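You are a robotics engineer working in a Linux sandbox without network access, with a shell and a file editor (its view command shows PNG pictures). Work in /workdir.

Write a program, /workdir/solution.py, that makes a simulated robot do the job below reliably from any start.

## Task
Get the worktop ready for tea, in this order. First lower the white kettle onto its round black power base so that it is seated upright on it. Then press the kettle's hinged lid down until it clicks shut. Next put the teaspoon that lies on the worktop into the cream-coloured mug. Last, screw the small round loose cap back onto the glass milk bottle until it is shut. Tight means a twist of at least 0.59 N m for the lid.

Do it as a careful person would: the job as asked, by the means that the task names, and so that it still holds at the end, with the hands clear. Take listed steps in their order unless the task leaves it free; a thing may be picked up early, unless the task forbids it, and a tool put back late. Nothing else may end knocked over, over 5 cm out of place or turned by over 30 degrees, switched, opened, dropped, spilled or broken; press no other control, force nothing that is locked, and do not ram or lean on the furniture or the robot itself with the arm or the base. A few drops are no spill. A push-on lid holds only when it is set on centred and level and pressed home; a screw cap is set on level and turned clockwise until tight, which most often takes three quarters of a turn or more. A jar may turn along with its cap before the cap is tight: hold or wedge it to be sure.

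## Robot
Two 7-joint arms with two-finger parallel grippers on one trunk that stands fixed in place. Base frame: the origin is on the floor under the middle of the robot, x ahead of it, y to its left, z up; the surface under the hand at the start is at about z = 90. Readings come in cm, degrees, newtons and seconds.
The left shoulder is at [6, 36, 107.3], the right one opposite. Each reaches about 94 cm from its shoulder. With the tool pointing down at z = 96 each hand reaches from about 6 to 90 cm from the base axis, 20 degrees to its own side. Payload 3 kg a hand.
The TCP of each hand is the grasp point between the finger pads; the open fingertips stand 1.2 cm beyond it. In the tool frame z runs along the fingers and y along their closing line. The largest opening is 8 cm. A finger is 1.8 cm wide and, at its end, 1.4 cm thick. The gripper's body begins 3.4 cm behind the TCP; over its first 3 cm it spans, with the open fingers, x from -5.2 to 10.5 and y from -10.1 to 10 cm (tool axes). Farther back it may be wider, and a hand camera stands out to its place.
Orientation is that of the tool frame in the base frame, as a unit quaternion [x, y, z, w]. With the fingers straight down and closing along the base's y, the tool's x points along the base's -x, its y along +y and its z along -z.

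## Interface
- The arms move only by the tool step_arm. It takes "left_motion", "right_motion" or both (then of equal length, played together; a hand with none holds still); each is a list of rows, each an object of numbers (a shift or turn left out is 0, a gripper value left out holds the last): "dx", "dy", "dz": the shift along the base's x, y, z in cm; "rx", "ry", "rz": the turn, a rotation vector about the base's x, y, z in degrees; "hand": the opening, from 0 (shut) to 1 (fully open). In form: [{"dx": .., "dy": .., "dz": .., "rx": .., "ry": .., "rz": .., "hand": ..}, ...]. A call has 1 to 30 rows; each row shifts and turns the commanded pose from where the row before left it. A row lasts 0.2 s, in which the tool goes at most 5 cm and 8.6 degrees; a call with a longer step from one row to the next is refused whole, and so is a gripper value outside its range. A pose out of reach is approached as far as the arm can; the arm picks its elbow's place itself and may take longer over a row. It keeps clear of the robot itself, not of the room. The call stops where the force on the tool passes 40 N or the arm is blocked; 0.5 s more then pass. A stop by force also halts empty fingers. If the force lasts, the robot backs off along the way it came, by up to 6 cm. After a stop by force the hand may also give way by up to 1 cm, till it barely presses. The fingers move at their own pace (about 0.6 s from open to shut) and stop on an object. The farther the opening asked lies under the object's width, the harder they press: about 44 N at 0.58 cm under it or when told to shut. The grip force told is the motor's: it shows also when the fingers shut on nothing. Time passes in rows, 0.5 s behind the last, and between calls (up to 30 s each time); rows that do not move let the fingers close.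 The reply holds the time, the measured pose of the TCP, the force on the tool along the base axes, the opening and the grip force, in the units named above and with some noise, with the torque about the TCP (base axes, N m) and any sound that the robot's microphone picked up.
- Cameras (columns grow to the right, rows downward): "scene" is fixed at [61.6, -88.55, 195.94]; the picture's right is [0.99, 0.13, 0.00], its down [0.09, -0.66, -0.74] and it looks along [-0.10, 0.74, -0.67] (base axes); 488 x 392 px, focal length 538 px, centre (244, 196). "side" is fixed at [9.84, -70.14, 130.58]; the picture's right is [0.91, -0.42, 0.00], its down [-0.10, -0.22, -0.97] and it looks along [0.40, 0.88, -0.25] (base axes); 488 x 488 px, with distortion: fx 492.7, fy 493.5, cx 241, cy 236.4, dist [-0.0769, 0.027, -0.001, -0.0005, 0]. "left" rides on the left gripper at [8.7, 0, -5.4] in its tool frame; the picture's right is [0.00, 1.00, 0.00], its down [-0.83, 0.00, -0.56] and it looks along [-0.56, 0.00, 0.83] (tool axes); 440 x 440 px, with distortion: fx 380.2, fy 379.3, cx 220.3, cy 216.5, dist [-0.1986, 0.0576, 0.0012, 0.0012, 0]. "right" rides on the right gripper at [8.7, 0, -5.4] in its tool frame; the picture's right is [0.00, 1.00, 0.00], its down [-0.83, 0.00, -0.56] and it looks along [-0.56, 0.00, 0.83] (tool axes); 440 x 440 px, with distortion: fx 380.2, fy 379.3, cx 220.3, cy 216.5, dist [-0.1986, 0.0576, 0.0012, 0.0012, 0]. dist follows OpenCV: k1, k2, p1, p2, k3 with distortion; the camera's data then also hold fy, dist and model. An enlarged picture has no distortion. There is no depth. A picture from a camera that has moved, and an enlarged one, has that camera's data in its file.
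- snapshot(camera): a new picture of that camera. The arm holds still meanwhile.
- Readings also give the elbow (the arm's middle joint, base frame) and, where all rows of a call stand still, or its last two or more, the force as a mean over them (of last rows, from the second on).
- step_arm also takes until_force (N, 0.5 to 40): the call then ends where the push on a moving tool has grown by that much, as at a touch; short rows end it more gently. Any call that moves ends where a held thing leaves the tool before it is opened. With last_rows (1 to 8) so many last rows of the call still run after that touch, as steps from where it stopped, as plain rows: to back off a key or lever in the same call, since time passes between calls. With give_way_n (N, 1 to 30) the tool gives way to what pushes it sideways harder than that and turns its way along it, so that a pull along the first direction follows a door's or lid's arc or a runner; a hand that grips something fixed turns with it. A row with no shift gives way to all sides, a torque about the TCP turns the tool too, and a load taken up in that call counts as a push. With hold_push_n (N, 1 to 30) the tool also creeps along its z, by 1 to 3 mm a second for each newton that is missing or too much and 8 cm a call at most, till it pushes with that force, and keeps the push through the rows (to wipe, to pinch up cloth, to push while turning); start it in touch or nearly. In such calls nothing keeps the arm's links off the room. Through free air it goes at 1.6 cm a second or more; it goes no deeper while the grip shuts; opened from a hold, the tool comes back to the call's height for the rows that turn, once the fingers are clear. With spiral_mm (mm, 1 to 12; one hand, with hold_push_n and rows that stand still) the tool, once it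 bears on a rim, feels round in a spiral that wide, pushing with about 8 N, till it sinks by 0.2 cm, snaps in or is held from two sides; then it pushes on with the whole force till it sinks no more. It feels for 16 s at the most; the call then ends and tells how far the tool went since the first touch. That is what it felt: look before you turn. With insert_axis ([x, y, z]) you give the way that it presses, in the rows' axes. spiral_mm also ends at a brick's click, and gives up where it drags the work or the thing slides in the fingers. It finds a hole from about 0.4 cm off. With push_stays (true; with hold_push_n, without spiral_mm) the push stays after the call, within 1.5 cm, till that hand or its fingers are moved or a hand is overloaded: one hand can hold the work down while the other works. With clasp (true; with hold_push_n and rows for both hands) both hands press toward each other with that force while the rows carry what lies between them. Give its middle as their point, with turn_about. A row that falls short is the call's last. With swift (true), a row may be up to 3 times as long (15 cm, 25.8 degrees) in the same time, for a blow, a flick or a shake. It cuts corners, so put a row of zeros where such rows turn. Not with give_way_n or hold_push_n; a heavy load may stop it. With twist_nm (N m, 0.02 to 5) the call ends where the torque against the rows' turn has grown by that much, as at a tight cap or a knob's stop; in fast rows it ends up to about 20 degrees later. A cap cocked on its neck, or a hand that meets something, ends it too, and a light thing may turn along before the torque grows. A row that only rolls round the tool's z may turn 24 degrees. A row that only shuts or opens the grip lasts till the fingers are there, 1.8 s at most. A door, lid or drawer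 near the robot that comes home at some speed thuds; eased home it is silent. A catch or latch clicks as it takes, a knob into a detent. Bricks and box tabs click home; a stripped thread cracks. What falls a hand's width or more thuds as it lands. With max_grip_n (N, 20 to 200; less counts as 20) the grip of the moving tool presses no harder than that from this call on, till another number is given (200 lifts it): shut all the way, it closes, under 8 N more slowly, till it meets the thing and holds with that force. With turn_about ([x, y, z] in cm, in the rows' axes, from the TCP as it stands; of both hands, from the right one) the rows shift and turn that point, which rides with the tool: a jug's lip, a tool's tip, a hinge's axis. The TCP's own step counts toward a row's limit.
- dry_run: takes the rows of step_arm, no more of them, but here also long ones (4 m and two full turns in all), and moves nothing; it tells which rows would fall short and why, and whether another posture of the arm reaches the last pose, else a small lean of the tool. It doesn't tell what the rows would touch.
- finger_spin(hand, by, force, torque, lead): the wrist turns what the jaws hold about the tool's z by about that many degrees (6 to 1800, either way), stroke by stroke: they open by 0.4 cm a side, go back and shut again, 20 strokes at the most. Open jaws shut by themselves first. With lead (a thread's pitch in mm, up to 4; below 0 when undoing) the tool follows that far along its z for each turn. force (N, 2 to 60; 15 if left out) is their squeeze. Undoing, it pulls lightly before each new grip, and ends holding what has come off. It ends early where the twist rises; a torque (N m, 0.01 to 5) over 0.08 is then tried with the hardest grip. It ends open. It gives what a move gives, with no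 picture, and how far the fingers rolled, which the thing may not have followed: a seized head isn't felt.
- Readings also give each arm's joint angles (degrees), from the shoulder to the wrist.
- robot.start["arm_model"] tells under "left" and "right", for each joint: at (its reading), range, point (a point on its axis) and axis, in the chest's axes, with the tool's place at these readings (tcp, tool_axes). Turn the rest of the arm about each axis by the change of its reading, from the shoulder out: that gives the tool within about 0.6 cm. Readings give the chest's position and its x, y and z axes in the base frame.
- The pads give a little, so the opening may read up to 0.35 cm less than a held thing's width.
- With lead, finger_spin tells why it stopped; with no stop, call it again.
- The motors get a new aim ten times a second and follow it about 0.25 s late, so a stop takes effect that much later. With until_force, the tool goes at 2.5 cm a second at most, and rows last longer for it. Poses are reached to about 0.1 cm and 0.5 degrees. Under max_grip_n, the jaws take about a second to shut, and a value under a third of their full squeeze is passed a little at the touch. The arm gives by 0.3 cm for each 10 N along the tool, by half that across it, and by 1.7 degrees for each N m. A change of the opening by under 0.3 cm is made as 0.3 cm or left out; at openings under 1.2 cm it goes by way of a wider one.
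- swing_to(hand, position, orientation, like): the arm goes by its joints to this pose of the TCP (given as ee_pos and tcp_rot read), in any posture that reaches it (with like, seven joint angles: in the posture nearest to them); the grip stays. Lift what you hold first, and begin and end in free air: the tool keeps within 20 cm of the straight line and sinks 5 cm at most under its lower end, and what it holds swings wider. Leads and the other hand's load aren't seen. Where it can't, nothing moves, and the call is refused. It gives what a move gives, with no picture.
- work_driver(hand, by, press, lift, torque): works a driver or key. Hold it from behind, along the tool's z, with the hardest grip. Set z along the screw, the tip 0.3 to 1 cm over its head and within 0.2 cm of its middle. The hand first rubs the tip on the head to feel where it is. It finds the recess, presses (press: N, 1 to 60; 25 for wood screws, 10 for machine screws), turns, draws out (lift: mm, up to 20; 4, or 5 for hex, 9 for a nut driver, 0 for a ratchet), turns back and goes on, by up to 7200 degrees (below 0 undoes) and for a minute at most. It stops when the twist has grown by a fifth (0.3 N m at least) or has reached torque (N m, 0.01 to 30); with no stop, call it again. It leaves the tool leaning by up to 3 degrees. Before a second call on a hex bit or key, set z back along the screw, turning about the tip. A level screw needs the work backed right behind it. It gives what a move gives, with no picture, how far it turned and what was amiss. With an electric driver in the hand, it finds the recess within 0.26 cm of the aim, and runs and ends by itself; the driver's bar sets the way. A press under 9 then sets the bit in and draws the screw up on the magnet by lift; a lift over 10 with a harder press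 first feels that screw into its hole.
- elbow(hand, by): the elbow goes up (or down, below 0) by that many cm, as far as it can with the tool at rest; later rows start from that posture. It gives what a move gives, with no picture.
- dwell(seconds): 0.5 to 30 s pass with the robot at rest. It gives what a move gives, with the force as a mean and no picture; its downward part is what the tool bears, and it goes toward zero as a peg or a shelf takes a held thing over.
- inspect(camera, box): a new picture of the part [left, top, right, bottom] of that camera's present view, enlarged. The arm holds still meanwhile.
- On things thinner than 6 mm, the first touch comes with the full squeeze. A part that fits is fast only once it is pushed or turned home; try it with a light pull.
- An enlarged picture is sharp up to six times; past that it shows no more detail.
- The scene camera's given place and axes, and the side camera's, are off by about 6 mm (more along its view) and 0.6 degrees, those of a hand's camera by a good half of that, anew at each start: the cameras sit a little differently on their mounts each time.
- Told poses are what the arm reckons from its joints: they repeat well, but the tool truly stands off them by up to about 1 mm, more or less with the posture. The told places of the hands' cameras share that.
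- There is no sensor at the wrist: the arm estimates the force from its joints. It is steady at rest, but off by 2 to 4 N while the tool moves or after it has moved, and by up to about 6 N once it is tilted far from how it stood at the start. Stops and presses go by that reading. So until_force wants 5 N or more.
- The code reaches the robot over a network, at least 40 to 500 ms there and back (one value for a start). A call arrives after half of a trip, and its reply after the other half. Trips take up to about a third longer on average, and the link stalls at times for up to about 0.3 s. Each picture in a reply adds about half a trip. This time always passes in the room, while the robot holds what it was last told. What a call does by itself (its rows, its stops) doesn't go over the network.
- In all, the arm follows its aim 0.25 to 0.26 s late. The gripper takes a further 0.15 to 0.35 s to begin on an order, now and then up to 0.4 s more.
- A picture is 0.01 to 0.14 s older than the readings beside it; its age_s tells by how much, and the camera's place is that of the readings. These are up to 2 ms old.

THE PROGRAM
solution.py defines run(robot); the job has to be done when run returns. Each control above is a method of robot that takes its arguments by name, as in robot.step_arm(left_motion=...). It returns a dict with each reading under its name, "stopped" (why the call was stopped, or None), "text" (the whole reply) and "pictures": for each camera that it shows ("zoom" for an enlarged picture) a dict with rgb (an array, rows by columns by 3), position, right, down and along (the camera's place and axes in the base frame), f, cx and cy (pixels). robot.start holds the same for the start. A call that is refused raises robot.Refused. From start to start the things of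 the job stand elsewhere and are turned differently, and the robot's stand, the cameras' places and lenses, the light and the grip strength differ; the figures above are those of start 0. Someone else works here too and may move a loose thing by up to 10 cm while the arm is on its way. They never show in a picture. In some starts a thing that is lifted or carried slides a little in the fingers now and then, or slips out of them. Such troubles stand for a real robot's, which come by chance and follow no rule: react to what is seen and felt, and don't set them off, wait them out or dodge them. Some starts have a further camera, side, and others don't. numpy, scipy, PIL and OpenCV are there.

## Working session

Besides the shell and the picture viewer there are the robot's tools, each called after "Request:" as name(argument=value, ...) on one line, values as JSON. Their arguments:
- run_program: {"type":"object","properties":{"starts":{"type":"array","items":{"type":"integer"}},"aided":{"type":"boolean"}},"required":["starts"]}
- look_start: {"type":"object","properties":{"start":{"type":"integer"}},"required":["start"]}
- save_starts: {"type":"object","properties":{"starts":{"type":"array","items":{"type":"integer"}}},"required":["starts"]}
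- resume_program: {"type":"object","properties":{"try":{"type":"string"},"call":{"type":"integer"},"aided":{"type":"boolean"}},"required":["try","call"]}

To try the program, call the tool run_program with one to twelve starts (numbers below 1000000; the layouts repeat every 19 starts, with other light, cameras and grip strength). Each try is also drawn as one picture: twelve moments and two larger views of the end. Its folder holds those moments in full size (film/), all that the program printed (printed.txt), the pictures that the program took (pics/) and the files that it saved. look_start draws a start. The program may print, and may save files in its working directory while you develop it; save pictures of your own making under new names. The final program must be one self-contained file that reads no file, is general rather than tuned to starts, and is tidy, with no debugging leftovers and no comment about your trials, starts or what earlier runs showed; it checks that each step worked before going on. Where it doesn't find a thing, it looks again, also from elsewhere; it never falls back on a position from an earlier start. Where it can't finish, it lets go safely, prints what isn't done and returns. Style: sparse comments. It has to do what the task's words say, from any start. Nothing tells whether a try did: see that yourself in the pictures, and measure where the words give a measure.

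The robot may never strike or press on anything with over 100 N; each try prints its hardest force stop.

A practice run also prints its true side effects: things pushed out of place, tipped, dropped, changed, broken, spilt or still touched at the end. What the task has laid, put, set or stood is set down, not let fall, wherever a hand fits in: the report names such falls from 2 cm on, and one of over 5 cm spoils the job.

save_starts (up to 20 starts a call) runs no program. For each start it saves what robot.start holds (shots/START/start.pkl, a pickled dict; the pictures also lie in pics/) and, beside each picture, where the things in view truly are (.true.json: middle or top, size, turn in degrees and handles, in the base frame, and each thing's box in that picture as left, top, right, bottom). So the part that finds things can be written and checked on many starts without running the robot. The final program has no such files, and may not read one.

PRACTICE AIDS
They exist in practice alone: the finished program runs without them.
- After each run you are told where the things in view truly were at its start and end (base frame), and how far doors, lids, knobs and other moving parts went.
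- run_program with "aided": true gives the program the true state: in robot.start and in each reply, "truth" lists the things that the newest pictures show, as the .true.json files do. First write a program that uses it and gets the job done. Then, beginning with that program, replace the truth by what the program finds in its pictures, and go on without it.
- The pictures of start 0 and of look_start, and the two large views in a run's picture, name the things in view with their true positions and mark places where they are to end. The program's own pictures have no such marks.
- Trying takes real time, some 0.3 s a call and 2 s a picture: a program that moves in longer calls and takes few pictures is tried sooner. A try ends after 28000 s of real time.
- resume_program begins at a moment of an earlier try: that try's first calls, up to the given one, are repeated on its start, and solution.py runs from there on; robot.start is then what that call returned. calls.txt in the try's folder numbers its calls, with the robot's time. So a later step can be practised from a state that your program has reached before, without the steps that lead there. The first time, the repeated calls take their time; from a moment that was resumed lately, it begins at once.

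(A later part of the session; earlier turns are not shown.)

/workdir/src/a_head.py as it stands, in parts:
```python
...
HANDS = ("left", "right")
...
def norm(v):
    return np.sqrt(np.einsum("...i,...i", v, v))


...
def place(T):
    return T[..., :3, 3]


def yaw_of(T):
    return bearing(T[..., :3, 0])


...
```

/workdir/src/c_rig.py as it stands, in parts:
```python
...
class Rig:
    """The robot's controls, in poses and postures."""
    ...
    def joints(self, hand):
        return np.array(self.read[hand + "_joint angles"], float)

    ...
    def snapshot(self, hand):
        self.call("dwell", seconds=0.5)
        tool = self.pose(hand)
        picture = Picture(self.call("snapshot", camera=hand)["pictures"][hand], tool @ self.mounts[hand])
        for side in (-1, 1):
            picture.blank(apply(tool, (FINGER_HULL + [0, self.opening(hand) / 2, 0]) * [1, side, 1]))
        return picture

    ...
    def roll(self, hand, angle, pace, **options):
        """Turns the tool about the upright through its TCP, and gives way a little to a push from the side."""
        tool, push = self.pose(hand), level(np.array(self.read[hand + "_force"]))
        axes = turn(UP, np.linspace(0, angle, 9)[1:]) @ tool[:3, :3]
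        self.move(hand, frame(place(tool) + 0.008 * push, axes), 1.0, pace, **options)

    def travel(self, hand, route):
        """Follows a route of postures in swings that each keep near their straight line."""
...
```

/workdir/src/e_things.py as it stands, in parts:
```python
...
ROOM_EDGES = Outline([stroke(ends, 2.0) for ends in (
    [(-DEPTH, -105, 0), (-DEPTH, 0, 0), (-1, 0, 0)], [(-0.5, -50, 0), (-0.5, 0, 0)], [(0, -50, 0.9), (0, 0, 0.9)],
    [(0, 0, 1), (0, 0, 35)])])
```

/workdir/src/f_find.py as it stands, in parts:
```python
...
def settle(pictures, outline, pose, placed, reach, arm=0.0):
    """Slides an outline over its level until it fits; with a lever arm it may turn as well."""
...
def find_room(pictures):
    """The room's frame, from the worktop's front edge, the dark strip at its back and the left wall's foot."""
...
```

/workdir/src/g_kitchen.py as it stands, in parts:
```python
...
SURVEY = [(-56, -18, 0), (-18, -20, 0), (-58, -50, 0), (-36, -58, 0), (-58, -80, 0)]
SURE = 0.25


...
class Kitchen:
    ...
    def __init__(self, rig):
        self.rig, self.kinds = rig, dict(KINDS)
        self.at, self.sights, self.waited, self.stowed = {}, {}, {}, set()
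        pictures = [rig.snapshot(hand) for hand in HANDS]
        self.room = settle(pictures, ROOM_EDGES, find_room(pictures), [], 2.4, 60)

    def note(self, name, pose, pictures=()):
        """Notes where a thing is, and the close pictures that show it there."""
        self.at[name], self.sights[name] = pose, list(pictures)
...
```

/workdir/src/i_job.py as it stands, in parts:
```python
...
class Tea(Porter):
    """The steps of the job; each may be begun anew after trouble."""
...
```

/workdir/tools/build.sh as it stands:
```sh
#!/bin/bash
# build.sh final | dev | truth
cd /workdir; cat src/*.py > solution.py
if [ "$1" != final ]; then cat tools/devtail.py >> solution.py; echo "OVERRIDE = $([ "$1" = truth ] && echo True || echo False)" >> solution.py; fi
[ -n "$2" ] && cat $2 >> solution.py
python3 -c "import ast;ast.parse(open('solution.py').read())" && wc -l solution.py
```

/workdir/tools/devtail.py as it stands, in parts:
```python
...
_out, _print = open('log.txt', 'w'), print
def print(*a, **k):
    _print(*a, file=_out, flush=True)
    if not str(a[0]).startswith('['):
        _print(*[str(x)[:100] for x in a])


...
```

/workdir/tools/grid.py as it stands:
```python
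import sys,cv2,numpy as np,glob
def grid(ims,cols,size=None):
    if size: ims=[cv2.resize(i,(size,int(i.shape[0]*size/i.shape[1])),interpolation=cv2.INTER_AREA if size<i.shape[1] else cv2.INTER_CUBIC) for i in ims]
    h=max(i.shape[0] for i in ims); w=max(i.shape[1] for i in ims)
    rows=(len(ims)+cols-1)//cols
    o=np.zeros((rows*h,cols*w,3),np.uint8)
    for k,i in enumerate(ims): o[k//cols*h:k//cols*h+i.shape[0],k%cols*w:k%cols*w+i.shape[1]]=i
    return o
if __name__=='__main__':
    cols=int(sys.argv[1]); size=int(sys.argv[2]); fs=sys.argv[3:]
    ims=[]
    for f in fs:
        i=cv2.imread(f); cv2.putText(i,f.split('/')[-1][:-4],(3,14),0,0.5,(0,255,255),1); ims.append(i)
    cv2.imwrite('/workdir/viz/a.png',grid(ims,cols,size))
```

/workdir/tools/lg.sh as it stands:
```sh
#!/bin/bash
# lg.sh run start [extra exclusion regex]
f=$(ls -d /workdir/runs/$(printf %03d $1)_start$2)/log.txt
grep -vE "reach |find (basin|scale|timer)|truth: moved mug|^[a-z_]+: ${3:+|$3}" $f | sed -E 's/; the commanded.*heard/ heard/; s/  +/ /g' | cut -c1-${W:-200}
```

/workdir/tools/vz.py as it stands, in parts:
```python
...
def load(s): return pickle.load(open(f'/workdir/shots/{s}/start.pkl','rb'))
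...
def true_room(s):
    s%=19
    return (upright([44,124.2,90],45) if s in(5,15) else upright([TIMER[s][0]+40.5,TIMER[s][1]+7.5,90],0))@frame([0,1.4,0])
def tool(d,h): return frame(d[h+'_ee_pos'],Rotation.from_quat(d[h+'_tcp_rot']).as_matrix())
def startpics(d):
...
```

Request:
save_starts(starts=[100,101,102,103,104,105,106,107,108,109,110,111,112,113,114,115,116,117,118,119])

```text
shots/100: start.pkl, pics/000_scene.true.json, pics/000_right.true.json, pics/000_left.true.json, pics/000_side.true.json
shots/101: start.pkl, pics/000_scene.true.json, pics/000_right.true.json, pics/000_left.true.json, pics/000_side.true.json
shots/102: start.pkl, pics/000_scene.true.json, pics/000_right.true.json, pics/000_left.true.json, pics/000_side.true.json
shots/103: start.pkl, pics/000_scene.true.json, pics/000_right.true.json, pics/000_left.true.json, pics/000_side.true.json
shots/104: start.pkl, pics/000_scene.true.json, pics/000_right.true.json, pics/000_left.true.json, pics/000_side.true.json
shots/105: start.pkl, pics/000_scene.true.json, pics/000_right.true.json, pics/000_left.true.json, pics/000_side.true.json
shots/106: start.pkl, pics/000_scene.true.json, pics/000_right.true.json, pics/000_left.true.json, pics/000_side.true.json
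shots/107: start.pkl, pics/000_scene.true.json, pics/000_right.true.json, pics/000_left.true.json, pics/000_side.true.json
shots/108: start.pkl, pics/000_scene.true.json, pics/000_right.true.json, pics/000_left.true.json, pics/000_side.true.json
shots/109: start.pkl, pics/000_scene.true.json, pics/000_right.true.json, pics/000_left.true.json, pics/000_side.true.json
shots/110: start.pkl, pics/000_scene.true.json, pics/000_right.true.json, pics/000_left.true.json, pics/000_side.true.json
shots/111: start.pkl, pics/000_scene.true.json, pics/000_right.true.json, pics/000_left.true.json, pics/000_side.true.json
shots/112: start.pkl, pics/000_scene.true.json, pics/000_right.true.json, pics/000_left.true.json, pics/000_side.true.json
shots/113: start.pkl, pics/000_scene.true.json, pics/000_right.true.json, pics/000_left.true.json, pics/000_side.true.json
shots/114: start.pkl, pics/000_scene.true.json, pics/000_right.true.json, pics/000_left.true.json, pics/000_side.true.json
shots/115: start.pkl, pics/000_scene.true.json, pics/000_right.true.json, pics/000_left.true.json, pics/000_side.true.json
shots/116: start.pkl, pics/000_scene.true.json, pics/000_right.true.json, pics/000_left.true.json, pics/000_side.true.json
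shots/117: start.pkl, pics/000_scene.true.json, pics/000_right.true.json, pics/000_left.true.json, pics/000_side.true.json
shots/118: start.pkl, pics/000_scene.true.json, pics/000_right.true.json, pics/000_left.true.json, pics/000_side.true.json
shots/119: start.pkl, pics/000_scene.true.json, pics/000_right.true.json, pics/000_left.true.json, pics/000_side.true.json
```

Request:
save_starts(starts=[24,34,43,53,62,72,81,91,120,121,122,123,124,125,126,127,128,129,130,131])

```text
shots/24: start.pkl, pics/000_scene.true.json, pics/000_right.true.json, pics/000_left.true.json, pics/000_side.true.json
shots/34: start.pkl, pics/000_scene.true.json, pics/000_right.true.json, pics/000_left.true.json, pics/000_side.true.json
shots/43: start.pkl, pics/000_scene.true.json, pics/000_right.true.json, pics/000_left.true.json, pics/000_side.true.json
shots/53: start.pkl, pics/000_scene.true.json, pics/000_right.true.json, pics/000_left.true.json, pics/000_side.true.json
shots/62: start.pkl, pics/000_scene.true.json, pics/000_right.true.json, pics/000_left.true.json, pics/000_side.true.json
shots/72: start.pkl, pics/000_scene.true.json, pics/000_right.true.json, pics/000_left.true.json, pics/000_side.true.json
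shots/81: start.pkl, pics/000_scene.true.json, pics/000_right.true.json, pics/000_left.true.json, pics/000_side.true.json
shots/91: start.pkl, pics/000_scene.true.json, pics/000_right.true.json, pics/000_left.true.json, pics/000_side.true.json
shots/120: start.pkl, pics/000_scene.true.json, pics/000_right.true.json, pics/000_left.true.json, pics/000_side.true.json
shots/121: start.pkl, pics/000_scene.true.json, pics/000_right.true.json, pics/000_left.true.json, pics/000_side.true.json
shots/122: start.pkl, pics/000_scene.true.json, pics/000_right.true.json, pics/000_left.true.json, pics/000_side.true.json
shots/123: start.pkl, pics/000_scene.true.json, pics/000_right.true.json, pics/000_left.true.json, pics/000_side.true.json
shots/124: start.pkl, pics/000_scene.true.json, pics/000_right.true.json, pics/000_left.true.json, pics/000_side.true.json
shots/125: start.pkl, pics/000_scene.true.json, pics/000_right.true.json, pics/000_left.true.json, pics/000_side.true.json
shots/126: start.pkl, pics/000_scene.true.json, pics/000_right.true.json, pics/000_left.true.json, pics/000_side.true.json
shots/127: start.pkl, pics/000_scene.true.json, pics/000_right.true.json, pics/000_left.true.json, pics/000_side.true.json
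shots/128: start.pkl, pics/000_scene.true.json, pics/000_right.true.json, pics/000_left.true.json, pics/000_side.true.json
shots/129: start.pkl, pics/000_scene.true.json, pics/000_right.true.json, pics/000_left.true.json, pics/000_side.true.json
shots/130: start.pkl, pics/000_scene.true.json, pics/000_right.true.json, pics/000_left.true.json, pics/000_side.true.json
shots/131: start.pkl, pics/000_scene.true.json, pics/000_right.true.json, pics/000_left.true.json, pics/000_side.true.json
```

```bash
cd /workdir && cat tools/core.py | head -5; cat > exp/room.py <<'E'
import sys; sys.path.insert(0,'/workdir/tools')
from vz import *
import os
starts=sorted(int(s) for s in os.listdir('shots')) if len(sys.argv)<2 else [int(a) for a in sys.argv[1:]]
for s in starts:
    d=load(s); ps=startpics(d); R=true_room(s); out=[]
    for sel in (ps[:2],ps[:3],ps):
        r=settle(sel,ROOM_EDGES,find_room(sel),[],2.4,60); e=inv(R)@r
        out.append('%5.1f %5.1f %5.1f%s'%(*place(e)[:2],yaw_of(e),' X' if norm(place(e))>2.5 else '  '))
    print(s,s%19,' | '.join(out),len(ps),d['pictures']['scene']['position'])
E
OMP_NUM_THREADS=1 python3 exp/room.py
```

```text
import glob
for _f in sorted(glob.glob('/workdir/src/*.py')):
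    exec(compile(open(_f).read(),_f,'exec'),globals())
0 0  -0.2   0.1   0.3   |  -0.0   0.0   0.1   |   0.1   0.0  -0.0   4 [ 61.6  -88.55 195.94]
1 1  -0.3  -0.8  -0.4   |  -2.4  -0.8  -0.4   |  -2.2  -0.5   0.4   4 [ 27.8  -97.98 191.79]
2 2  -0.1   0.3   0.4   |   1.3   0.2  -0.1   |   0.3   0.1  -0.0   4 [ 22.81  22.42 214.18]
3 3  -0.7   0.6   0.9   |  -0.3   0.2   0.1   |  -0.3   0.1   0.1   4 [   1.74 -112.16  214.83]
4 4   0.4  -0.8  -0.6   |   0.5  -0.4   0.2   |   0.4  -0.8  -0.3   4 [ 37.5  -70.25 164.83]
5 5   0.4  -9.1  -0.1 X |   0.0  -0.2  -0.6   |   0.3  -0.1  -0.0   4 [ 62.32  -3.94 191.06]
6 6   0.0  -0.6  -0.2   |   0.1   0.2   0.2   |   0.1  -0.6  -0.2   4 [ 46.97 -48.6  190.85]
7 7  -0.9   1.4   1.4   |   1.5   5.7  -1.6 X |  -0.2   0.3  -0.0   4 [  -1.11 -125.39  213.26]
8 8   0.0   0.7   0.0   |   0.1  -0.7  -0.2   |  -0.0  -0.1   0.0   4 [ 56.26 -58.71 188.21]
9 9  -0.3  -0.3   0.2   |   0.6  -0.3  -0.1   |  -0.3  -0.3   0.2   4 [ -7.93   3.84 152.89]
10 10   0.5  -0.1   0.0   |   0.8  -0.3  -0.1   |  -0.2  -0.4  -0.1   4 [ 52.42  23.96 209.5 ]
11 11  -1.0  -0.0   0.4   |  -0.8  -0.0   0.3   |  -0.5  -0.0   0.1   4 [ -7.58   1.84 152.18]
12 12  -0.3  -0.1   0.1   |  -0.7   0.4  -0.0   |  -0.7   1.7   0.1   4 [ 69.07 -60.33 174.39]
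13 13   0.8  -0.6  -0.6   |   0.2  -0.5  -0.3   |   0.5  -0.5  -0.6   4 [ 43.97 -44.01 194.37]
14 14  -0.0  -0.1   0.1   |   0.0  -0.1   0.1   |  -0.1  -0.1   0.1   4 [ 70.95   8.92 209.51]
15 15   0.3  -0.8   0.1   |   0.3  -1.2   0.1   |   0.3  -1.1   0.3   4 [ 79.42 -22.27 165.1 ]
16 16   0.9  -0.1  -0.1   |  -0.7  -1.4  -0.3   |  -0.7  -0.9  -0.1   4 [ 57.82 -11.03 205.13]
17 17  -1.2   0.2   0.5   |  -0.6   0.0   0.1   |   0.5   0.1   0.1   4 [ -8.28   2.58 151.26]
18 18   1.2   0.7   0.6   |   1.2  -0.5  -0.7   |   0.9  -0.1   0.1   4 [-17.2   47.67 221.39]
19 0  -0.4   0.2   0.3   |   0.0  -0.4  -0.4   |  -0.0  -0.2  -0.2   4 [  28.58 -127.37  208.21]
24 5   0.2  -1.3  -0.0   |  -2.7  -0.3   0.9 X |  -1.6  -0.1   0.5   4 [ 80.27 -36.35 207.82]
34 15   0.4  -1.6  -0.1   |   3.0  -2.4  -0.6 X |  -0.4  -1.3   0.3   4 [110.03 -79.96 210.12]
43 5   0.3 -10.5   0.1 X |  -0.3  -5.7   0.5 X |   1.0  -3.5  -0.4 X 4 [ 74.84   1.43 196.89]
53 15   0.7  -1.4   0.1   |  -2.5  -2.0  -0.3 X |   0.4  -1.9  -0.0   4 [ 74.13 -20.41 221.21]
62 5   0.8 -13.2  -0.3 X |   1.8   1.8  -1.0 X |   1.8   0.1  -1.1   4 [ 80.61 -21.55 167.01]
72 15   0.5 -19.4  -0.1 X |   1.2  -0.8  -1.1   |   1.0  -1.0  -0.3   4 [ 82.51 -13.77 173.07]
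81 5   0.3  -1.3   0.3   |   0.5  -2.0  -0.2   |   0.4  -2.0  -0.1   4 [ 60.83   0.08 201.8 ]
91 15   0.3  -1.5   0.3   |   0.5  -1.6   0.1   |   0.5  -1.8   0.1   4 [ 67.87   7.61 199.56]
100 5   0.8  -9.2  -0.0 X |  -0.7  -4.6   0.7 X |  -1.1  -6.2   1.1 X 4 [108.06 -43.21 183.12]
101 6   0.4  -0.0   0.1   |   0.4  -0.6   0.0   |   0.3  -0.6   0.1   4 [ 64.6 -12.7 209.9]
102 7  -0.4   0.2   0.2   |  -0.4  -0.3   0.2   |  -0.4  -0.3   0.1   4 [ -1.89 -91.88 184.33]
103 8  -0.7  -0.4  -0.2   |   0.0  -0.4   0.1   |  -0.2  -0.7  -0.1   4 [ 14.11 -66.41 218.57]
104 9  -0.3  -0.5  -0.1   |   0.8  -1.5  -1.1   |   0.8  -1.5  -1.1   4 [ 43.53 -59.76 170.09]
105 10  -0.0  -0.9  -0.1   |   0.5  -1.0  -0.4   |  -0.2  -0.9   0.0   4 [ 54.74 -62.73 169.77]
106 11  -0.5   0.3   0.4   |  -0.5  -0.0   0.4   |  -0.3   0.1   0.2   4 [ 55.85 -54.35 189.15]
107 12  -1.6  -0.0   0.1   |  -1.0  51.0   0.6 X |   0.0   0.6  -0.0   4 [ 67.02 -42.59 191.81]
108 13  -0.6   0.3   0.2   |  -0.7   0.4   0.4   |  -0.9   0.3   0.2   4 [ 68.   -66.92 172.84]
109 14   0.2   1.2  -0.3   |   0.2   1.5  -0.4   |   0.2   2.0  -0.4   4 [ 58.53 -50.63 178.65]
110 15   1.2 -15.8  -0.6 X |  -0.4   7.1   0.5 X |  -0.4  -5.9   0.7 X 4 [ 96.   -43.28 184.81]
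111 16  -0.1   0.2   0.3   |   0.1   0.0   0.1   |  -0.1   0.2   0.3   4 [ 48.14 -93.5  185.34]
112 17  -0.4  -0.6   0.0   |  -0.0  -0.4   0.5   |  -0.7  -0.6   0.1   4 [ -8.53   2.76 150.95]
113 18   0.0  -0.7  -0.1   |   0.3  -0.3   0.1   |   0.4  -0.2   0.0   4 [ 77.24  31.21 214.22]
114 0  -0.2  -0.2   0.1   |  -0.0  -0.2  -0.3   |  -0.2  -0.3  -0.0   4 [ 63.92 -46.69 188.3 ]
115 1   0.0  -0.5  -0.2   |  -2.3  13.2   0.2 X |  -0.2  -0.3   0.1   4 [  19.53 -115.09  232.95]
116 2   0.2  -0.2  -0.0   |   0.2  -0.1  -0.0   |   0.2  -0.1   0.0   4 [ 20.93 -61.22 168.23]
117 3   0.4   0.1  -0.3   |  -0.1  -0.1   0.1   |  -0.1  -0.1   0.1   4 [ 27.23 -53.61 174.97]
118 4  -0.5  -0.1   0.1   |  -0.6  -0.2  -0.1   |  -0.7  -0.2  -0.1   4 [  13.67 -114.84  225.08]
119 5   0.0  -1.3   0.4   |   0.4  -2.4   0.2   |   1.4  -3.0  -0.4 X 4 [ 81.82 -24.31 221.01]
120 6  -0.3   0.2   0.1   |  -0.2  -0.6  -0.2   |  -1.3   0.1   0.5   4 [ 54.52 -52.44 188.33]
121 7   0.3  -0.7  -0.4   |   1.4   0.0  -0.0   |   0.5  -0.3   0.1   4 [ 57.88 -12.29 216.51]
122 8   0.4   0.6  -0.4   |  -1.8  -0.7  -0.1   |   0.2   0.0   0.1   4 [  -8.27 -123.97  205.97]
123 9  -0.0   0.3  -0.1   |   0.2  -0.3   0.0   |  -0.2   0.2  -0.0   4 [ -8.63   4.48 152.1 ]
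124 10   0.6  -0.6  -0.6   |  -0.1  -0.3  -0.1   |   0.1  -0.4  -0.1   4 [ 61.41 -64.79 166.86]
125 11   0.0   0.0  -0.1   |  -0.4   0.3   0.3   |  -1.2   0.3   0.2   4 [ -7.27   2.   153.03]
126 12  -0.8   0.1   0.3   |  -0.8  -1.3   0.3   |  -0.2  -1.4   0.2   4 [ 68.93 -14.7  205.96]
127 13  -0.0  -0.3  -0.3   |   0.2  -0.1   0.0   |  -0.3   0.0   0.0   4 [ 90.87  13.21 208.66]
128 14   0.1  -0.2  -0.0   |  -0.4   0.5   0.4   |  -0.5  -0.2   0.2   4 [ 63.91 -56.69 170.63]
129 15   0.9 -14.1  -0.6 X |   1.9  -2.6  -0.9 X |   0.8  -2.8  -0.2 X 4 [ 47.59  52.97 218.55]
130 16   0.1   0.5   0.3   |   0.8   0.3  -0.5   |  -1.5   0.3   0.4   4 [ 58.26 -48.37 184.57]
131 17  -0.8   0.1   0.2   |   0.7   0.3   0.4   |  -0.5   0.1   0.2   4 [ -7.49   1.62 152.3 ]
```

```bash
cd /workdir && ls -d runs/*start5 runs/*start24 runs/*start15; for d in runs/*start5; do echo $d; grep -E "cord|set_down left|TROUBLE|carry kettle" $d/log.txt | head -8 | cut -c1-230; done; cat exp/cordviews.py | head -40; cat exp/cord.py | head -30
```

```text
runs/018_start5
runs/026_start15
runs/018_start5
[ 55.5 #33 p9] carry kettle left from [15.39 74.83 90.  ] yaw [130. -75.] to [12.52 72.26 90.  ] lift 3.2 grasp z [ 0.28  0.08 -0.96] [ 0.    6.05 17.9 ]
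[ 98.9 #44 p10] set_down left 0.00 [-0.4, -0.3, -8.5] [0.46, -0.54, 0.0] 0.28
[106.5 #49 p11] carry kettle left from [12.6  72.29 90.  ] yaw [ -75. -146.] to [57.  98.2 91.7] lift 3.8 grasp z [-0.61 -0.79  0.  ] [ 9.  0. 18.]
[140.3 #59 p12] set_down left -0.14 [-6.5, -1.0, -0.2] [-0.53, 0.49, -0.31] 2.59
[231.7 #109 p22] set_down left -0.08 [-1.5, 2.5, 0.6] [-0.1, -0.26, 0.03] 3.01
[242.2 #116 p23] TROUBLE the left hand did not get where it should: stopped in row 5 (left hand): the held thing left the tool; the commanded pose is now the measured one
TROUBLE put_spoon the left hand did not get where it should: stopped in row 5 (left hand): the held thing left the tool; the commanded pose is now the measured one
[299.4 #147 p31] set_down left -0.09 [-0.8, 0.0, 1.2] [0.06, -0.22, -0.04] 3.01
import sys; sys.path.insert(0,'/workdir/tools')
from rv import *
ims=[]
for a in sys.argv[2:]:
    r,s=map(int,a.split(',')[:2]); R=Run(r,s); n=0; lim=int(a.split(',')[2]); 
    for i,m in enumerate(R.meta):
        if 'base' not in m['at'] and i>7: continue
        B=np.array(next(x['at']['base'] for x in R.meta[i:] if 'base' in x['at']))
        if m['tag']=='follow': continue
        p=R.pic(i); c=place(B)+[3,-8,4]; px=p.pixels(c); loc=apply(inv(p.pose),c)
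        if loc[2]>5 and (px>60).all() and (px<380).all() and n<lim:
            h=int(26*p.scale(c)); im=cv2.getRectSubPix(bright(p.rgb),(2*h,2*h),tuple(map(float,px))); im=cv2.resize(im,(390,390),interpolation=cv2.INTER_CUBIC)
            cv2.putText(im,'%d,%d,%d el %.0f'%(r,s,i+1,np.degrees(np.arcsin(unit(p.eye-c)[2]))),(4,16),0,0.55,(0,255,255),1); ims.append(im); n+=1
save(ims,int(sys.argv[1]))
import sys; sys.path.insert(0,'/workdir/tools')
from rv import *
for d in sorted(glob.glob('/workdir/runs/0*_start*')):
    n,s=os.path.basename(d).split('_start')
    if int(n)<17 or not os.path.exists(d+'/meta.json') or (n,s)==('035','18'): continue
    R=Run(n,s)
    for i in R.tagged('locate base'):
        if i+1>=len(R.meta): continue
        p=R.pic(i); B=R.at(i+1).get('base')
        if B is None: continue
        grid=lattice(0.2,0.2,0,count=45); grid=grid[norm(grid)<8.1]
        tones,seen=p.colours(apply(B,grid+2.5*UP)); v=(tones[:,0]-worktop_tone(p,R.room)[0])[seen>.9]
        ring,s2=p.colours(apply(B,arc(11,0)[:,:3])); w=(tones[:,0]-np.median(ring[s2>.9,0]))[seen>.9]
        print(n,s,i+1,'max %.2f'%v.max(),'p20th %.2f'%np.sort(v)[-20],'median %.2f'%np.median(v),'| ring max %.2f 20th %.2f'%(w.max(),np.sort(w)[-20]))ls: cannot access 'runs/*start24': No such file or directory
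```

```bash
cd /workdir && python3 - <<'E'
import sys; sys.path.insert(0,'/workdir/tools')
from vz import *
for s in list(range(19))+[24,34,100,110]:
    d=load(s); R=true_room(s); T=tool(d,'left')
    print(s, place(T), 'room',place(inv(R)@T), 'yaw %.0f'%yaw_of(T), 'j7',d['left_joint angles'][6], 'right',place(tool(d,'right')))
print(load(0)['arm_model']['left']['range'])
E
```

```text
0 [ 48.41  39.71 137.89] room [-61.09 -17.19  47.89] yaw 180 j7 -4.0 right [ 40.85  -3.91 136.56]
1 [ 42.27  33.13 139.17] room [-67.23 -28.77  49.17] yaw 180 j7 2.7 right [ 48.23  -5.15 134.12]
2 [ 48.27  47.84 139.87] room [-56.23 -19.06  49.87] yaw 180 j7 -14.9 right [ 41.01   1.33 134.36]
3 [ 44.53  32.71 138.68] room [-64.97 -29.19  48.68] yaw 180 j7 3.0 right [ 48.38  -3.83 132.62]
4 [ 52.21  37.08 131.03] room [-52.29 -19.82  41.03] yaw 180 j7 -1.0 right [ 47.55  -9.67 135.86]
5 [  6.64  66.81 131.58] room [-67.   -15.56  41.58] yaw 180 j7 -80.3 right [ 33.05   5.95 132.67]
6 [ 39.72  36.64 141.46] room [-69.78 -20.26  51.46] yaw 180 j7 -0.3 right [ 40.93  -2.87 133.75]
7 [ 43.74  20.97 136.76] room [-70.76 -35.93  46.76] yaw 180 j7 19.0 right [ 54.24 -19.14 133.3 ]
8 [ 46.07  34.54 132.47] room [-63.43 -27.36  42.47] yaw 180 j7 1.6 right [ 40.42  -7.17 137.39]
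9 [ 42.79  48.89 131.02] room [-66.71 -13.01  41.02] yaw 180 j7 -18.5 right [ 33.58  -0.21 140.02]
10 [ 41.95  29.75 133.73] room [-67.55 -27.15  43.73] yaw -180 j7 7.9 right [ 48.06  -6.67 132.9 ]
11 [ 48.14  32.41 134.19] room [-66.36 -24.49  44.19] yaw 180 j7 3.4 right [ 46.91 -12.4  138.45]
12 [ 40.69  26.39 141.01] room [-73.81 -35.51  51.01] yaw 180 j7 12.5 right [ 48.26  -4.46 132.07]
13 [ 42.21  34.99 133.4 ] room [-72.29 -21.91  43.4 ] yaw 180 j7 2.9 right [ 40.13  -8.57 139.77]
14 [ 50.11  41.22 139.37] room [-59.39 -20.68  49.37] yaw 180 j7 -6.4 right [ 40.86  -3.44 138.61]
15 [  6.6   66.82 141.4 ] room [-67.02 -15.53  51.4 ] yaw -180 j7 -73.9 right [ 33.23   4.93 140.61]
16 [ 43.26  31.86 133.98] room [-61.24 -25.04  43.98] yaw 180 j7 5.3 right [ 40.91  -3.53 136.8 ]
17 [ 45.15  32.13 132.81] room [-59.35 -24.77  42.81] yaw -180 j7 5.0 right [ 40.62  -6.02 135.61]
18 [ 45.91  37.97 134.04] room [-63.59 -23.93  44.04] yaw -180 j7 -0.6 right [ 48.34  -4.08 131.37]
24 [  6.65  66.78 139.74] room [-67.01 -15.59  49.74] yaw 180 j7 -83.1 right [ 33.4    3.19 134.79]
34 [  6.67  66.76 133.49] room [-67.01 -15.62  43.49] yaw 180 j7 -80.3 right [ 33.55   0.24 141.6 ]
100 [ 36.44  46.89 131.03] room [-60.01 -50.72  41.03] yaw 180 j7 -13.9 right [ 41.01   1.55 132.97]
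110 [ 35.05  45.28 133.83] room [-62.13 -50.88  43.83] yaw -180 j7 -10.4 right [ 33.04   5.84 136.38]
[[-164.0, 164.0], [-99.0, 99.0], [-164.0, 164.0], [6.0, 174.0], [-164.0, 164.0], [-33.0, 179.0], [-209.0, 119.0]]
```

```bash
cd /workdir && python3 - <<'E'
def rep(p,a,b):
    s=open(p).read(); assert s.count(a)==1,(p,a); open(p,'w').write(s.replace(a,b))
rep('src/g_kitchen.py','''        pictures = [rig.snapshot(hand) for hand in HANDS]
''','''        pictures = [rig.snapshot(hand) for hand in HANDS]
        with suppress(Trouble):
            rig.roll("left", 75, 6, until_force=10)
        pictures.append(rig.snapshot("left"))
''')
E
cat extra/kettle_only.py; cat > extra/room_only.py <<'E'


def _run(robot):
    tea = Tea(Rig(robot))
    _print('room', place(tea.room), yaw_of(tea.room), tea.rig.joints('left'))
E
tools/build.sh dev extra/room_only.py
```

```text
def run(robot):
    try:
        tea = Tea(Rig(robot))
        achieved(tea.seat_kettle, 2)
        _log('final', *_kb())
        for k in range(2):
            _STATE['tag'] = 'after'
            tea.view(place(tea.at['base']) + 3 * UP + [0, -6 * k, 0], 40)
    finally:
        _json.dump(_META, open('meta.json', 'w'))
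2144 solution.py
```

Request:
run_program(starts=[43,62,72,100,110,129,9,7], aided=true)

```text
start 43: the program ran to its end; ended at 9 s after 7 calls; force stops 0; side effects: none; picture: runs/043_start43/film.png
truly, at the start (base frame, cm): kettle middle [13.4, 77.2, 99.8], turned 130.0 degrees; kettle base top [57.1, 98.2, 91.7], turned 28.0 degrees; kettle lid middle [12.0, 78.9, 115.6], turned to 81.8 degrees (shut 0.0, open 82.0); teaspoon middle [56.7, 21.1, 90.7], turned 107.0 degrees; mug middle [41.2, 43.1, 94.7], turned 157.0 degrees; glass milk bottle middle [60.6, 58.9, 99.4], turned 63.0 degrees
truly, at the end (base frame, cm): kettle middle [13.4, 77.2, 99.8], turned 130.0 degrees; kettle base top [57.1, 98.2, 91.7], turned 28.0 degrees; kettle lid middle [12.0, 78.9, 115.6], turned to 81.8 degrees (shut 0.0, open 82.0); teaspoon middle [56.7, 21.1, 90.7], turned 107.0 degrees; mug middle [41.2, 43.1, 94.7], turned 157.0 degrees; glass milk bottle middle [60.6, 58.9, 99.4], turned 63.0 degrees
truly, parts that move: kettle lid turns from 0 (shut) to 82 (open) degrees: 81.8 at the start, 81.8 to 81.8 on the way, 81.8 at the end
room [ 44.71 123.94  90.  ] 45.07161972439135 [-20.3 -35.7  -0.3  99.5   0.  116.1  54.3]

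start 62: the program ran to its end; ended at 8 s after 7 calls; force stops 0; side effects: none; picture: runs/043_start62/film.png
truly, at the start (base frame, cm): kettle middle [13.4, 77.2, 99.8], turned 130.0 degrees; kettle base top [57.0, 98.2, 91.7], turned 28.0 degrees; kettle lid middle [11.9, 78.9, 115.6], turned to 81.8 degrees (shut 0.0, open 82.0); teaspoon middle [56.7, 21.1, 90.7], turned 107.0 degrees; mug middle [41.2, 43.1, 94.7], turned 157.0 degrees; glass milk bottle middle [60.6, 58.9, 99.4], turned 63.0 degrees
truly, at the end (base frame, cm): kettle middle [13.4, 77.2, 99.8], turned 130.0 degrees; kettle base top [57.0, 98.2, 91.7], turned 28.0 degrees; kettle lid middle [11.9, 78.9, 115.6], turned to 81.8 degrees (shut 0.0, open 82.0); teaspoon middle [56.7, 21.1, 90.7], turned 107.0 degrees; mug middle [41.2, 43.1, 94.7], turned 157.0 degrees; glass milk bottle middle [60.6, 58.9, 99.4], turned 63.0 degrees
truly, parts that move: kettle lid turns from 0 (shut) to 82 (open) degrees: 81.8 at the start, 81.8 to 81.8 on the way, 81.8 at the end
room [ 44.46 125.    90.  ] 44.71352110243459 [-21.8 -41.6   2.8 114.3   1.7 107.4  55.7]

start 72: the program ran to its end; ended at 8 s after 7 calls; force stops 0; side effects: none; picture: runs/043_start72/film.png
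truly, at the start (base frame, cm): kettle middle [13.9, 70.7, 99.8], turned 20.0 degrees; kettle base top [47.0, 103.3, 91.7], turned -161.0 degrees; kettle lid middle [15.9, 71.5, 115.6], turned to 81.8 degrees (shut 0.0, open 82.0); teaspoon middle [45.0, 33.6, 90.7], turned -143.0 degrees; mug middle [38.4, 48.0, 94.7], turned -147.0 degrees; glass milk bottle middle [63.1, 50.4, 99.4], turned -143.0 degrees
truly, at the end (base frame, cm): kettle middle [13.9, 70.7, 99.8], turned 20.0 degrees; kettle base top [47.0, 103.3, 91.7], turned -161.0 degrees; kettle lid middle [15.9, 71.5, 115.6], turned to 81.8 degrees (shut 0.0, open 82.0); teaspoon middle [45.0, 33.6, 90.7], turned -143.0 degrees; mug middle [38.4, 48.0, 94.7], turned -147.0 degrees; glass milk bottle middle [63.1, 50.4, 99.4], turned -143.0 degrees
truly, parts that move: kettle lid turns from 0 (shut) to 82 (open) degrees: 81.8 at the start, 81.8 to 81.8 on the way, 81.8 at the end
room [ 45.21 123.47  90.  ] 45.06894358291242 [-22.7 -47.1   3.8 108.2   3.2 118.7  56.6]

start 100: the program ran to its end; ended at 8 s after 7 calls; force stops 0; side effects: none; picture: runs/043_start100/film.png
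truly, at the start (base frame, cm): kettle middle [13.4, 77.2, 99.8], turned 130.0 degrees; kettle base top [57.1, 98.2, 91.7], turned 28.0 degrees; kettle lid middle [12.0, 78.9, 115.6], turned to 81.8 degrees (shut 0.0, open 82.0); teaspoon middle [56.7, 21.1, 90.7], turned 107.0 degrees; mug middle [41.2, 43.1, 94.7], turned 157.0 degrees; glass milk bottle middle [60.6, 58.9, 99.4], turned 63.0 degrees; kitchen scale tare button middle [47.7, 61.1, 91.9], slid to -0.0 (shut 0.0, open 0.2)
truly, at the end (base frame, cm): kettle middle [13.4, 77.2, 99.8], turned 130.0 degrees; kettle base top [57.1, 98.2, 91.7], turned 28.0 degrees; kettle lid middle [12.0, 78.9, 115.6], turned to 81.8 degrees (shut 0.0, open 82.0); teaspoon middle [56.7, 21.1, 90.7], turned 107.0 degrees; mug middle [41.2, 43.1, 94.7], turned 157.0 degrees; glass milk bottle middle [60.6, 58.9, 99.4], turned 63.0 degrees; kitchen scale tare button middle [47.7, 61.1, 91.9], slid to -0.0 (shut 0.0, open 0.2)
truly, parts that move: kettle lid turns from 0 (shut) to 82 (open) degrees: 81.8 at the start, 81.8 to 81.8 on the way, 81.8 at the end; kitchen scale tare button slides from 0 (shut) to 2 (open) mm: -0 at the start, -0 to -0 on the way, -0 at the end
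room [ 44.3  125.79  90.  ] 44.64190137804324 [-27.4 -38.3   4.6 118.6   3.   99.5  51.7]

start 110: the program ran to its end; ended at 7 s after 7 calls; force stops 0; side effects: none; picture: runs/043_start110/film.png
truly, at the start (base frame, cm): kettle middle [13.9, 70.7, 99.8], turned 20.0 degrees; kettle base top [47.0, 103.3, 91.7], turned -161.0 degrees; kettle lid middle [15.9, 71.6, 115.6], turned to 81.8 degrees (shut 0.0, open 82.0); teaspoon middle [45.0, 33.6, 90.7], turned -143.0 degrees; mug middle [38.4, 48.0, 94.7], turned -147.0 degrees; glass milk bottle middle [63.1, 50.4, 99.4], turned -143.0 degrees
truly, at the end (base frame, cm): kettle middle [13.9, 70.7, 99.8], turned 20.0 degrees; kettle base top [47.0, 103.3, 91.7], turned -161.0 degrees; kettle lid middle [15.9, 71.6, 115.6], turned to 81.8 degrees (shut 0.0, open 82.0); teaspoon middle [45.0, 33.6, 90.7], turned -143.0 degrees; mug middle [38.4, 48.0, 94.7], turned -147.0 degrees; glass milk bottle middle [63.1, 50.4, 99.4], turned -143.0 degrees
truly, parts that move: kettle lid turns from 0 (shut) to 82 (open) degrees: 81.8 at the start, 81.8 to 81.8 on the way, 81.8 at the end
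room [ 44.62 125.9   90.  ] 44.140563307303765 [-24.2 -39.1   3.7 114.7   2.1 104.3  54.1]

start 129: the program ran to its end; ended at 8 s after 7 calls; force stops 0; side effects: none; picture: runs/043_start129/film.png
truly, at the start (base frame, cm): kettle middle [13.9, 70.7, 99.8], turned 20.0 degrees; kettle base top [47.0, 103.3, 91.7], turned -161.0 degrees; kettle lid middle [15.9, 71.6, 115.6], turned to 81.8 degrees (shut 0.0, open 82.0); teaspoon middle [45.0, 33.6, 90.7], turned -143.0 degrees; mug middle [38.4, 48.0, 94.7], turned -147.0 degrees; glass milk bottle middle [63.1, 50.4, 99.4], turned -143.0 degrees
truly, at the end (base frame, cm): kettle middle [13.9, 70.7, 99.8], turned 20.0 degrees; kettle base top [47.0, 103.3, 91.7], turned -161.0 degrees; kettle lid middle [15.9, 71.6, 115.6], turned to 81.8 degrees (shut 0.0, open 82.0); teaspoon middle [45.0, 33.6, 90.7], turned -143.0 degrees; mug middle [38.4, 48.0, 94.7], turned -147.0 degrees; glass milk bottle middle [63.1, 50.4, 99.4], turned -143.0 degrees
truly, parts that move: kettle lid turns from 0 (shut) to 82 (open) degrees: 81.8 at the start, 81.8 to 81.8 on the way, 81.8 at the end
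room [ 45.   124.16  90.  ] 44.570281653651875 [-28.1 -45.5   5.7 115.7   4.  109.5  52.2]

start 9: the program ran to its end; ended at 10 s after 7 calls; force stops 0; side effects: none; picture: runs/043_start9/film.png
truly, at the start (base frame, cm): kettle middle [45.2, 48.2, 99.8], turned -91.0 degrees; kettle base top [98.3, 44.5, 91.7], turned -139.0 degrees; kettle lid middle [45.2, 46.1, 115.6], turned to 81.8 degrees (shut 0.0, open 82.0); teaspoon middle [43.4, 5.7, 90.7], turned -69.0 degrees; mug middle [55.8, 10.2, 94.7], turned 50.0 degrees; glass milk bottle middle [67.4, -1.3, 99.4], turned -1.0 degrees; kettle switch middle [35.5, 46.1, 92.2], turned to 0.0 degrees (shut 0.0, open 14.0); dial middle [69.0, 53.0, 94.8], turned to 0.0 degrees (shut 0.0, open 355.0)
truly, at the end (base frame, cm): kettle middle [45.2, 48.2, 99.8], turned -91.0 degrees; kettle base top [98.3, 44.5, 91.7], turned -139.0 degrees; kettle lid middle [45.2, 46.1, 115.6], turned to 81.8 degrees (shut 0.0, open 82.0); teaspoon middle [43.4, 5.7, 90.7], turned -69.0 degrees; mug middle [55.8, 10.2, 94.7], turned 50.0 degrees; glass milk bottle middle [67.4, -1.3, 99.4], turned -1.0 degrees; kettle switch middle [35.5, 46.1, 92.2], turned to 0.0 degrees (shut 0.0, open 14.0); dial middle [69.0, 53.0, 94.8], turned to 0.0 degrees (shut 0.0, open 355.0)
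truly, parts that move: kettle lid turns from 0 (shut) to 82 (open) degrees: 81.8 at the start, 81.8 to 81.8 on the way, 81.8 at the end; kettle switch turns from 0 (shut) to 14 (open) degrees: 0 at the start, 0 to 0 on the way, 0 at the end; dial turns from 0 (shut) to 355 (open) degrees: 0 at the start, 0 to 0 on the way, 0 at the end
room [109.16  61.63  90.  ] 0.21753531465299955 [-30.7 -27.5   8.  110.6   3.6  96.6  51.7]

start 7: the program ran to its end; ended at 9 s after 7 calls; force stops 0; side effects: none; picture: runs/043_start7/film.png
truly, at the start (base frame, cm): kettle middle [50.7, 22.4, 99.8], turned -176.0 degrees; kettle base top [98.9, 45.3, 91.7], turned -55.0 degrees; kettle lid middle [48.5, 22.1, 115.6], turned to 81.8 degrees (shut 0.0, open 82.0); teaspoon middle [61.8, -24.2, 90.7], turned -166.0 degrees; mug middle [49.9, -2.9, 94.7], turned -38.0 degrees; glass milk bottle middle [74.6, -8.1, 99.4], turned 72.0 degrees; lid middle [60.0, -17.0, 90.6], turned -90.0 degrees
truly, at the end (base frame, cm): kettle middle [50.7, 22.4, 99.8], turned -176.0 degrees; kettle base top [98.9, 45.3, 91.7], turned -55.0 degrees; kettle lid middle [48.5, 22.1, 115.6], turned to 81.8 degrees (shut 0.0, open 82.0); teaspoon middle [61.8, -24.2, 90.7], turned -166.0 degrees; mug middle [49.9, -2.9, 94.7], turned -38.0 degrees; glass milk bottle middle [74.6, -8.1, 99.4], turned 72.0 degrees; lid middle [60.0, -17.0, 90.6], turned -90.0 degrees
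truly, parts that move: kettle lid turns from 0 (shut) to 82 (open) degrees: 81.8 at the start, 81.8 to 81.8 on the way, 81.8 at the end
room [114.53  57.76  90.  ] 0.14056330730376507 [ -1.3 -21.7  16.2  95.9   6.4 104.7  90.4]
```

```bash
cd /workdir && python3 - <<'E'
def rep(p,a,b):
    s=open(p).read(); assert s.count(a)==1,(p,a); open(p,'w').write(s.replace(a,b))
rep('src/g_kitchen.py','''            rig.roll("left", 75, 6, until_force=10)
''','''            rig.travel("left", [rig.joints("left"), rig.joints("left") + LOOK_LEFT])
''')
rep('src/g_kitchen.py','''SURE = 0.25
''','''LOOK_LEFT = (0, 0, 0, 0, 0, 0, 75)
SURE = 0.25
''')
E
for s in 63 64 66; do echo "--- $s"; W=210 tools/lg.sh 40 $s 'find (kettle|base|bottle|cap)|truth: moved' | sed -n '/= put_spoon/,/= cap_bottle/p'; done
```

```text
--- 63
[216.8 #111 p26] ===== put_spoon
[242.8 #128 p31] find mug 0.78 err [ 0.23 -0.09 0. ] yaw -0.0 tilt 0
[242.8 #128 p31] find spoon 0.49 err [ 0.22 -0.09 0. ] yaw -0.1 tilt 0
[254.7 #130 p31] surveyed; room [110.02 56.56 90. ] -0.2599295146226864 None
[258.2 #133 p32] find mug 0.92 err [0.03 0.02 0. ] yaw -0.0 tilt 0
[264.6 #137 p33] find spoon 0.56 err [-0.02 0.08 0. ] yaw 0.1 tilt 0
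[281.6 #143 p34] confirm spoon 0.43 err [0.02 0.05 0. ] yaw 0.2 tilt 0
[289.5 #145 p34] set_down right -0.09 [2.2, 0.9, 0.9] [-0.21, 0.21, -0.03] 3.02
[292.3 #147 p34] grip right 0.0 34.9 [47.49 -8.32 91.62]
[299.7 #149 p34] TROUBLE the right hand does not hold the spoon
[299.7 #149 p34] ===== put_spoon
[323.3 #166 p39] find mug 0.74 err [ 0.13 -0.02 0. ] yaw -0.7 tilt 0
[323.3 #166 p39] find spoon 0.50 err [ 0.12 -0.06 0.4 ] yaw -1.8 tilt 18
[337.9 #168 p39] surveyed; room [109.68 56.66 90. ] -0.06894358291241191 None
[341.7 #171 p40] find mug 0.88 err [0.07 0.07 0. ] yaw -0.3 tilt 0
[351.3 #176 p41] find spoon 0.43 err [ 0.01 -0.04 0.4 ] yaw -1.8 tilt 18
[357.5 #178 p41] carry spoon right from [ 51.01 -13.24 90. ] yaw [-162. -55.] to [ 47.35 -24.65 90. ] entry [0. 0.] lifts [1 1 1 1 1 1 1 1 1 1 1 1] open 4.0
[367.8 #183 p42] confirm spoon 0.46 err [-0.09 -0. 0.4 ] yaw -2.2 tilt 18
[372.5 #186 p43] confirm spoon 0.47 err [-0.07 -0.01 0.4 ] yaw -1.8 tilt 18
[377.4 #188 p43] grip right 0.15 48.3 [ 49.57 -13.6 91.53]
[392.2 #195 p43] set_down right -0.03 [0.0, 0.0, -0.4] [-0.26, 0.08, 0.12] 0.12
[397.8 #198 p43] legs [1.2 w0.12 t92] [1.3 w0.12 t92] [1.3 w0.12 t91] [1.3 w0.12 t91] [1.3 w0.12 t92] [1.3 w0.12 t92]
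[400.6 #201 p44] find spoon 0.40 err [ 0.14 -0.12 0.1 ] yaw -0.0 tilt 5
[418.0 #207 p45] confirm spoon 0.44 err [0.05 0.08 0.1 ] yaw 0.2 tilt 5
[425.7 #209 p45] set_down right -0.05 [0.5, -1.1, 2.5] [0.0, 0.08, 0.17] 3.05
[428.5 #211 p45] grip right 0.68 47.9 [ 47.31 -21.39 91.63]
[439.4 #216 p46] spoon_in_hand 0.44 rolled False pitch 2 shift [0.4 0. 0. ] centre [ 54.78 10.28 109.55] ([54.9, 10.3, 109.4], 75)
[446.3 #219 p47] spoon_in_hand 0.04 rolled False pitch 88 shift [1.8 0. 0. ] centre [ 55.42 11.04 102.53] ([54.6, 10.0, 98.7], 75)
[449.6 #220 p47] set_down right 0.24 [-3.6, 1.5, -3.3] [0.11, -0.33, -0.2] 0.65
[463.6 #227 p48] spoon_in_mug 0.63
[463.6 #227 p48] ===== cap_bottle
--- 64
[141.1 #94 p25] ===== put_spoon
[165.2 #112 p30] find mug 0.87 err [-0.22 0. 0. ] yaw 1.4 tilt 0
[165.2 #112 p30] find spoon 0.45 err [-0.23 0.13 0. ] yaw 1.7 tilt 0
[178.7 #114 p30] surveyed; room [114.28 57.16 90. ] -0.02387324146378425 None
[183.2 #118 p31] find mug 0.94 err [-0.17 -0.01 0. ] yaw 1.3 tilt 0
[186.9 #121 p32] find spoon 0.70 err [-0.06 0.16 0. ] yaw 0.4 tilt 0
[199.4 #127 p33] confirm spoon 0.37 err [-0.07 0.16 0. ] yaw 0.4 tilt 0
[206.4 #129 p33] set_down right -0.08 [0.6, -1.0, -1.1] [0.15, 0.14, 0.02] 2.98
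[208.7 #131 p33] grip right 0.7 41.3 [ 64.84 -23.2 91.37]
[220.6 #137 p34] spoon_in_hand 0.26 rolled False pitch 8 shift [-0.4 0. 0. ] centre [ 48.16 -1.53 109. ] ([48.0, -1.0, 109.3], 76)
[236.9 #144 p34] step_arm stopped: stopped in row 20 (right hand): the force on the tool changed by as much as was asked heard: None
[243.4 #146 p34] TROUBLE there is no free way for the right arm
[243.4 #146 p34] ===== put_spoon
[262.8 #164 p39] find mug 0.73 err [-0.27 0.16 0. ] yaw 1.7 tilt 0
[262.8 #164 p39] find spoon 0.42 err [-0.45 0.34 0. ] yaw 0.5 tilt 0
[274.2 #166 p39] surveyed; room [114.13 56.81 90. ] 0.02387324146378433 None
[279.0 #170 p40] find mug 0.92 err [-0.19 -0.12 0. ] yaw 0.1 tilt 0
[282.0 #173 p41] find spoon 0.66 err [-0.26 0.02 0. ] yaw -0.2 tilt 0
[294.5 #179 p42] confirm spoon 0.41 err [-0.27 0.03 0. ] yaw -0.4 tilt 0
[301.4 #181 p42] set_down right -0.04 [1.4, 0.1, -0.3] [0.1, 0.21, 0.12] 2.98
[303.9 #183 p42] grip right 0.7 41.1 [ 64.84 -23.25 91.38]
[316.4 #190 p43] spoon_in_hand 0.30 rolled False pitch 0 shift [0.4 0. 0. ] centre [ 47.99 -1.33 109.77] ([48.0, -1.4, 109.7], 79)
[322.6 #193 p44] spoon_in_hand 0.02 rolled False pitch 28 shift [-4.4 0. 0. ] centre [46.9 1.03 95.1 ] ([48.0, -1.6, 98.8], 79)
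[325.2 #194 p44] set_down right 0.21 [-2.0, 3.2, -2.3] [0.35, 0.2, -0.07] 0.7
[333.9 #200 p45] spoon_in_mug 0.49
[333.9 #200 p45] ===== cap_bottle
--- 66
[319.5 #156 p43] ===== put_spoon
[351.3 #175 p48] find mug 0.81 err [-0.31 0.01 0. ] yaw -0.1 tilt 0
[351.3 #175 p48] find spoon 0.47 err [-0.35 0.09 0. ] yaw 1.0 tilt 0
[366.9 #177 p48] surveyed; room [109.38 61.16 90. ] -0.09281682437619637 None
[370.9 #180 p49] find mug 0.92 err [-0.21 -0.11 0. ] yaw -1.1 tilt 0
[375.3 #183 p50] find spoon 0.70 err [-0.33 0.04 0. ] yaw 1.2 tilt 0
[394.9 #189 p51] confirm spoon 0.35 err [-0.22 -0.16 0. ] yaw 1.6 tilt 0
[404.3 #191 p51] set_down right -0.12 [0.6, -2.2, 0.0] [0.18, 0.04, 0.05] 3.0
[407.7 #193 p51] grip right 0.73 37.6 [41.6 9.39 91.58]
[410.7 #194 p51] step_arm stopped: stopped in row 5 (right hand): the held thing left the tool heard: None
[416.2 #196 p51] TROUBLE the spoon does not come free
[416.2 #196 p51] ===== put_spoon
[444.4 #213 p56] find mug 0.78 err [-0.32 -0.05 0. ] yaw -0.3 tilt 0
[444.4 #213 p56] find spoon 0.46 err [-0.27 0.02 0.1 ] yaw -1.2 tilt 5
[457.2 #215 p56] surveyed; room [109.33 60.86 90. ] -0.14056330730376496 None
[462.1 #218 p57] find mug 0.92 err [-0.21 0. 0. ] yaw -0.2 tilt 0
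[466.6 #221 p58] find spoon 0.60 err [-0.26 0.11 0.1 ] yaw -0.4 tilt 5
[485.4 #227 p59] confirm spoon 0.42 err [-0.12 -0.01 0.1 ] yaw 0.2 tilt 5
[494.6 #229 p59] set_down right -0.10 [1.1, 0.4, 1.4] [0.1, 0.18, 0.1] 3.0
[498.0 #231 p59] grip right 0.7 38.1 [41.48 9.3 91.55]
[512.1 #238 p60] spoon_in_hand 0.34 rolled False pitch 6 shift [-0.2 0. 0. ] centre [ 55.63 9.74 108.93] ([55.7, 9.6, 109.2], 75)
[518.6 #243 p61] spoon_in_hand 0.37 rolled False pitch 8 shift [0.6 0. 0. ] centre [ 55.23 9.35 109.8 ] ([55.5, 9.4, 109.4], 69)
[523.9 #247 p62] spoon_in_hand 0.29 rolled False pitch 2 shift [-0.2 0. 0. ] centre [ 55.27 9.54 109.01] ([55.5, 9.6, 108.9], 79)
[531.4 #250 p63] spoon_in_hand 0.00 rolled False pitch 10 shift [-3.8 0. 0. ] centre [53.37 7.82 95.44] ([55.3, 9.4, 98.7], 79)
[535.1 #251 p63] set_down right 0.32 [-0.5, -1.4, 0.3] [0.14, 0.17, 0.04] 0.68
[550.4 #258 p64] spoon_in_mug 0.88
[550.4 #258 p64] ===== cap_bottle
```

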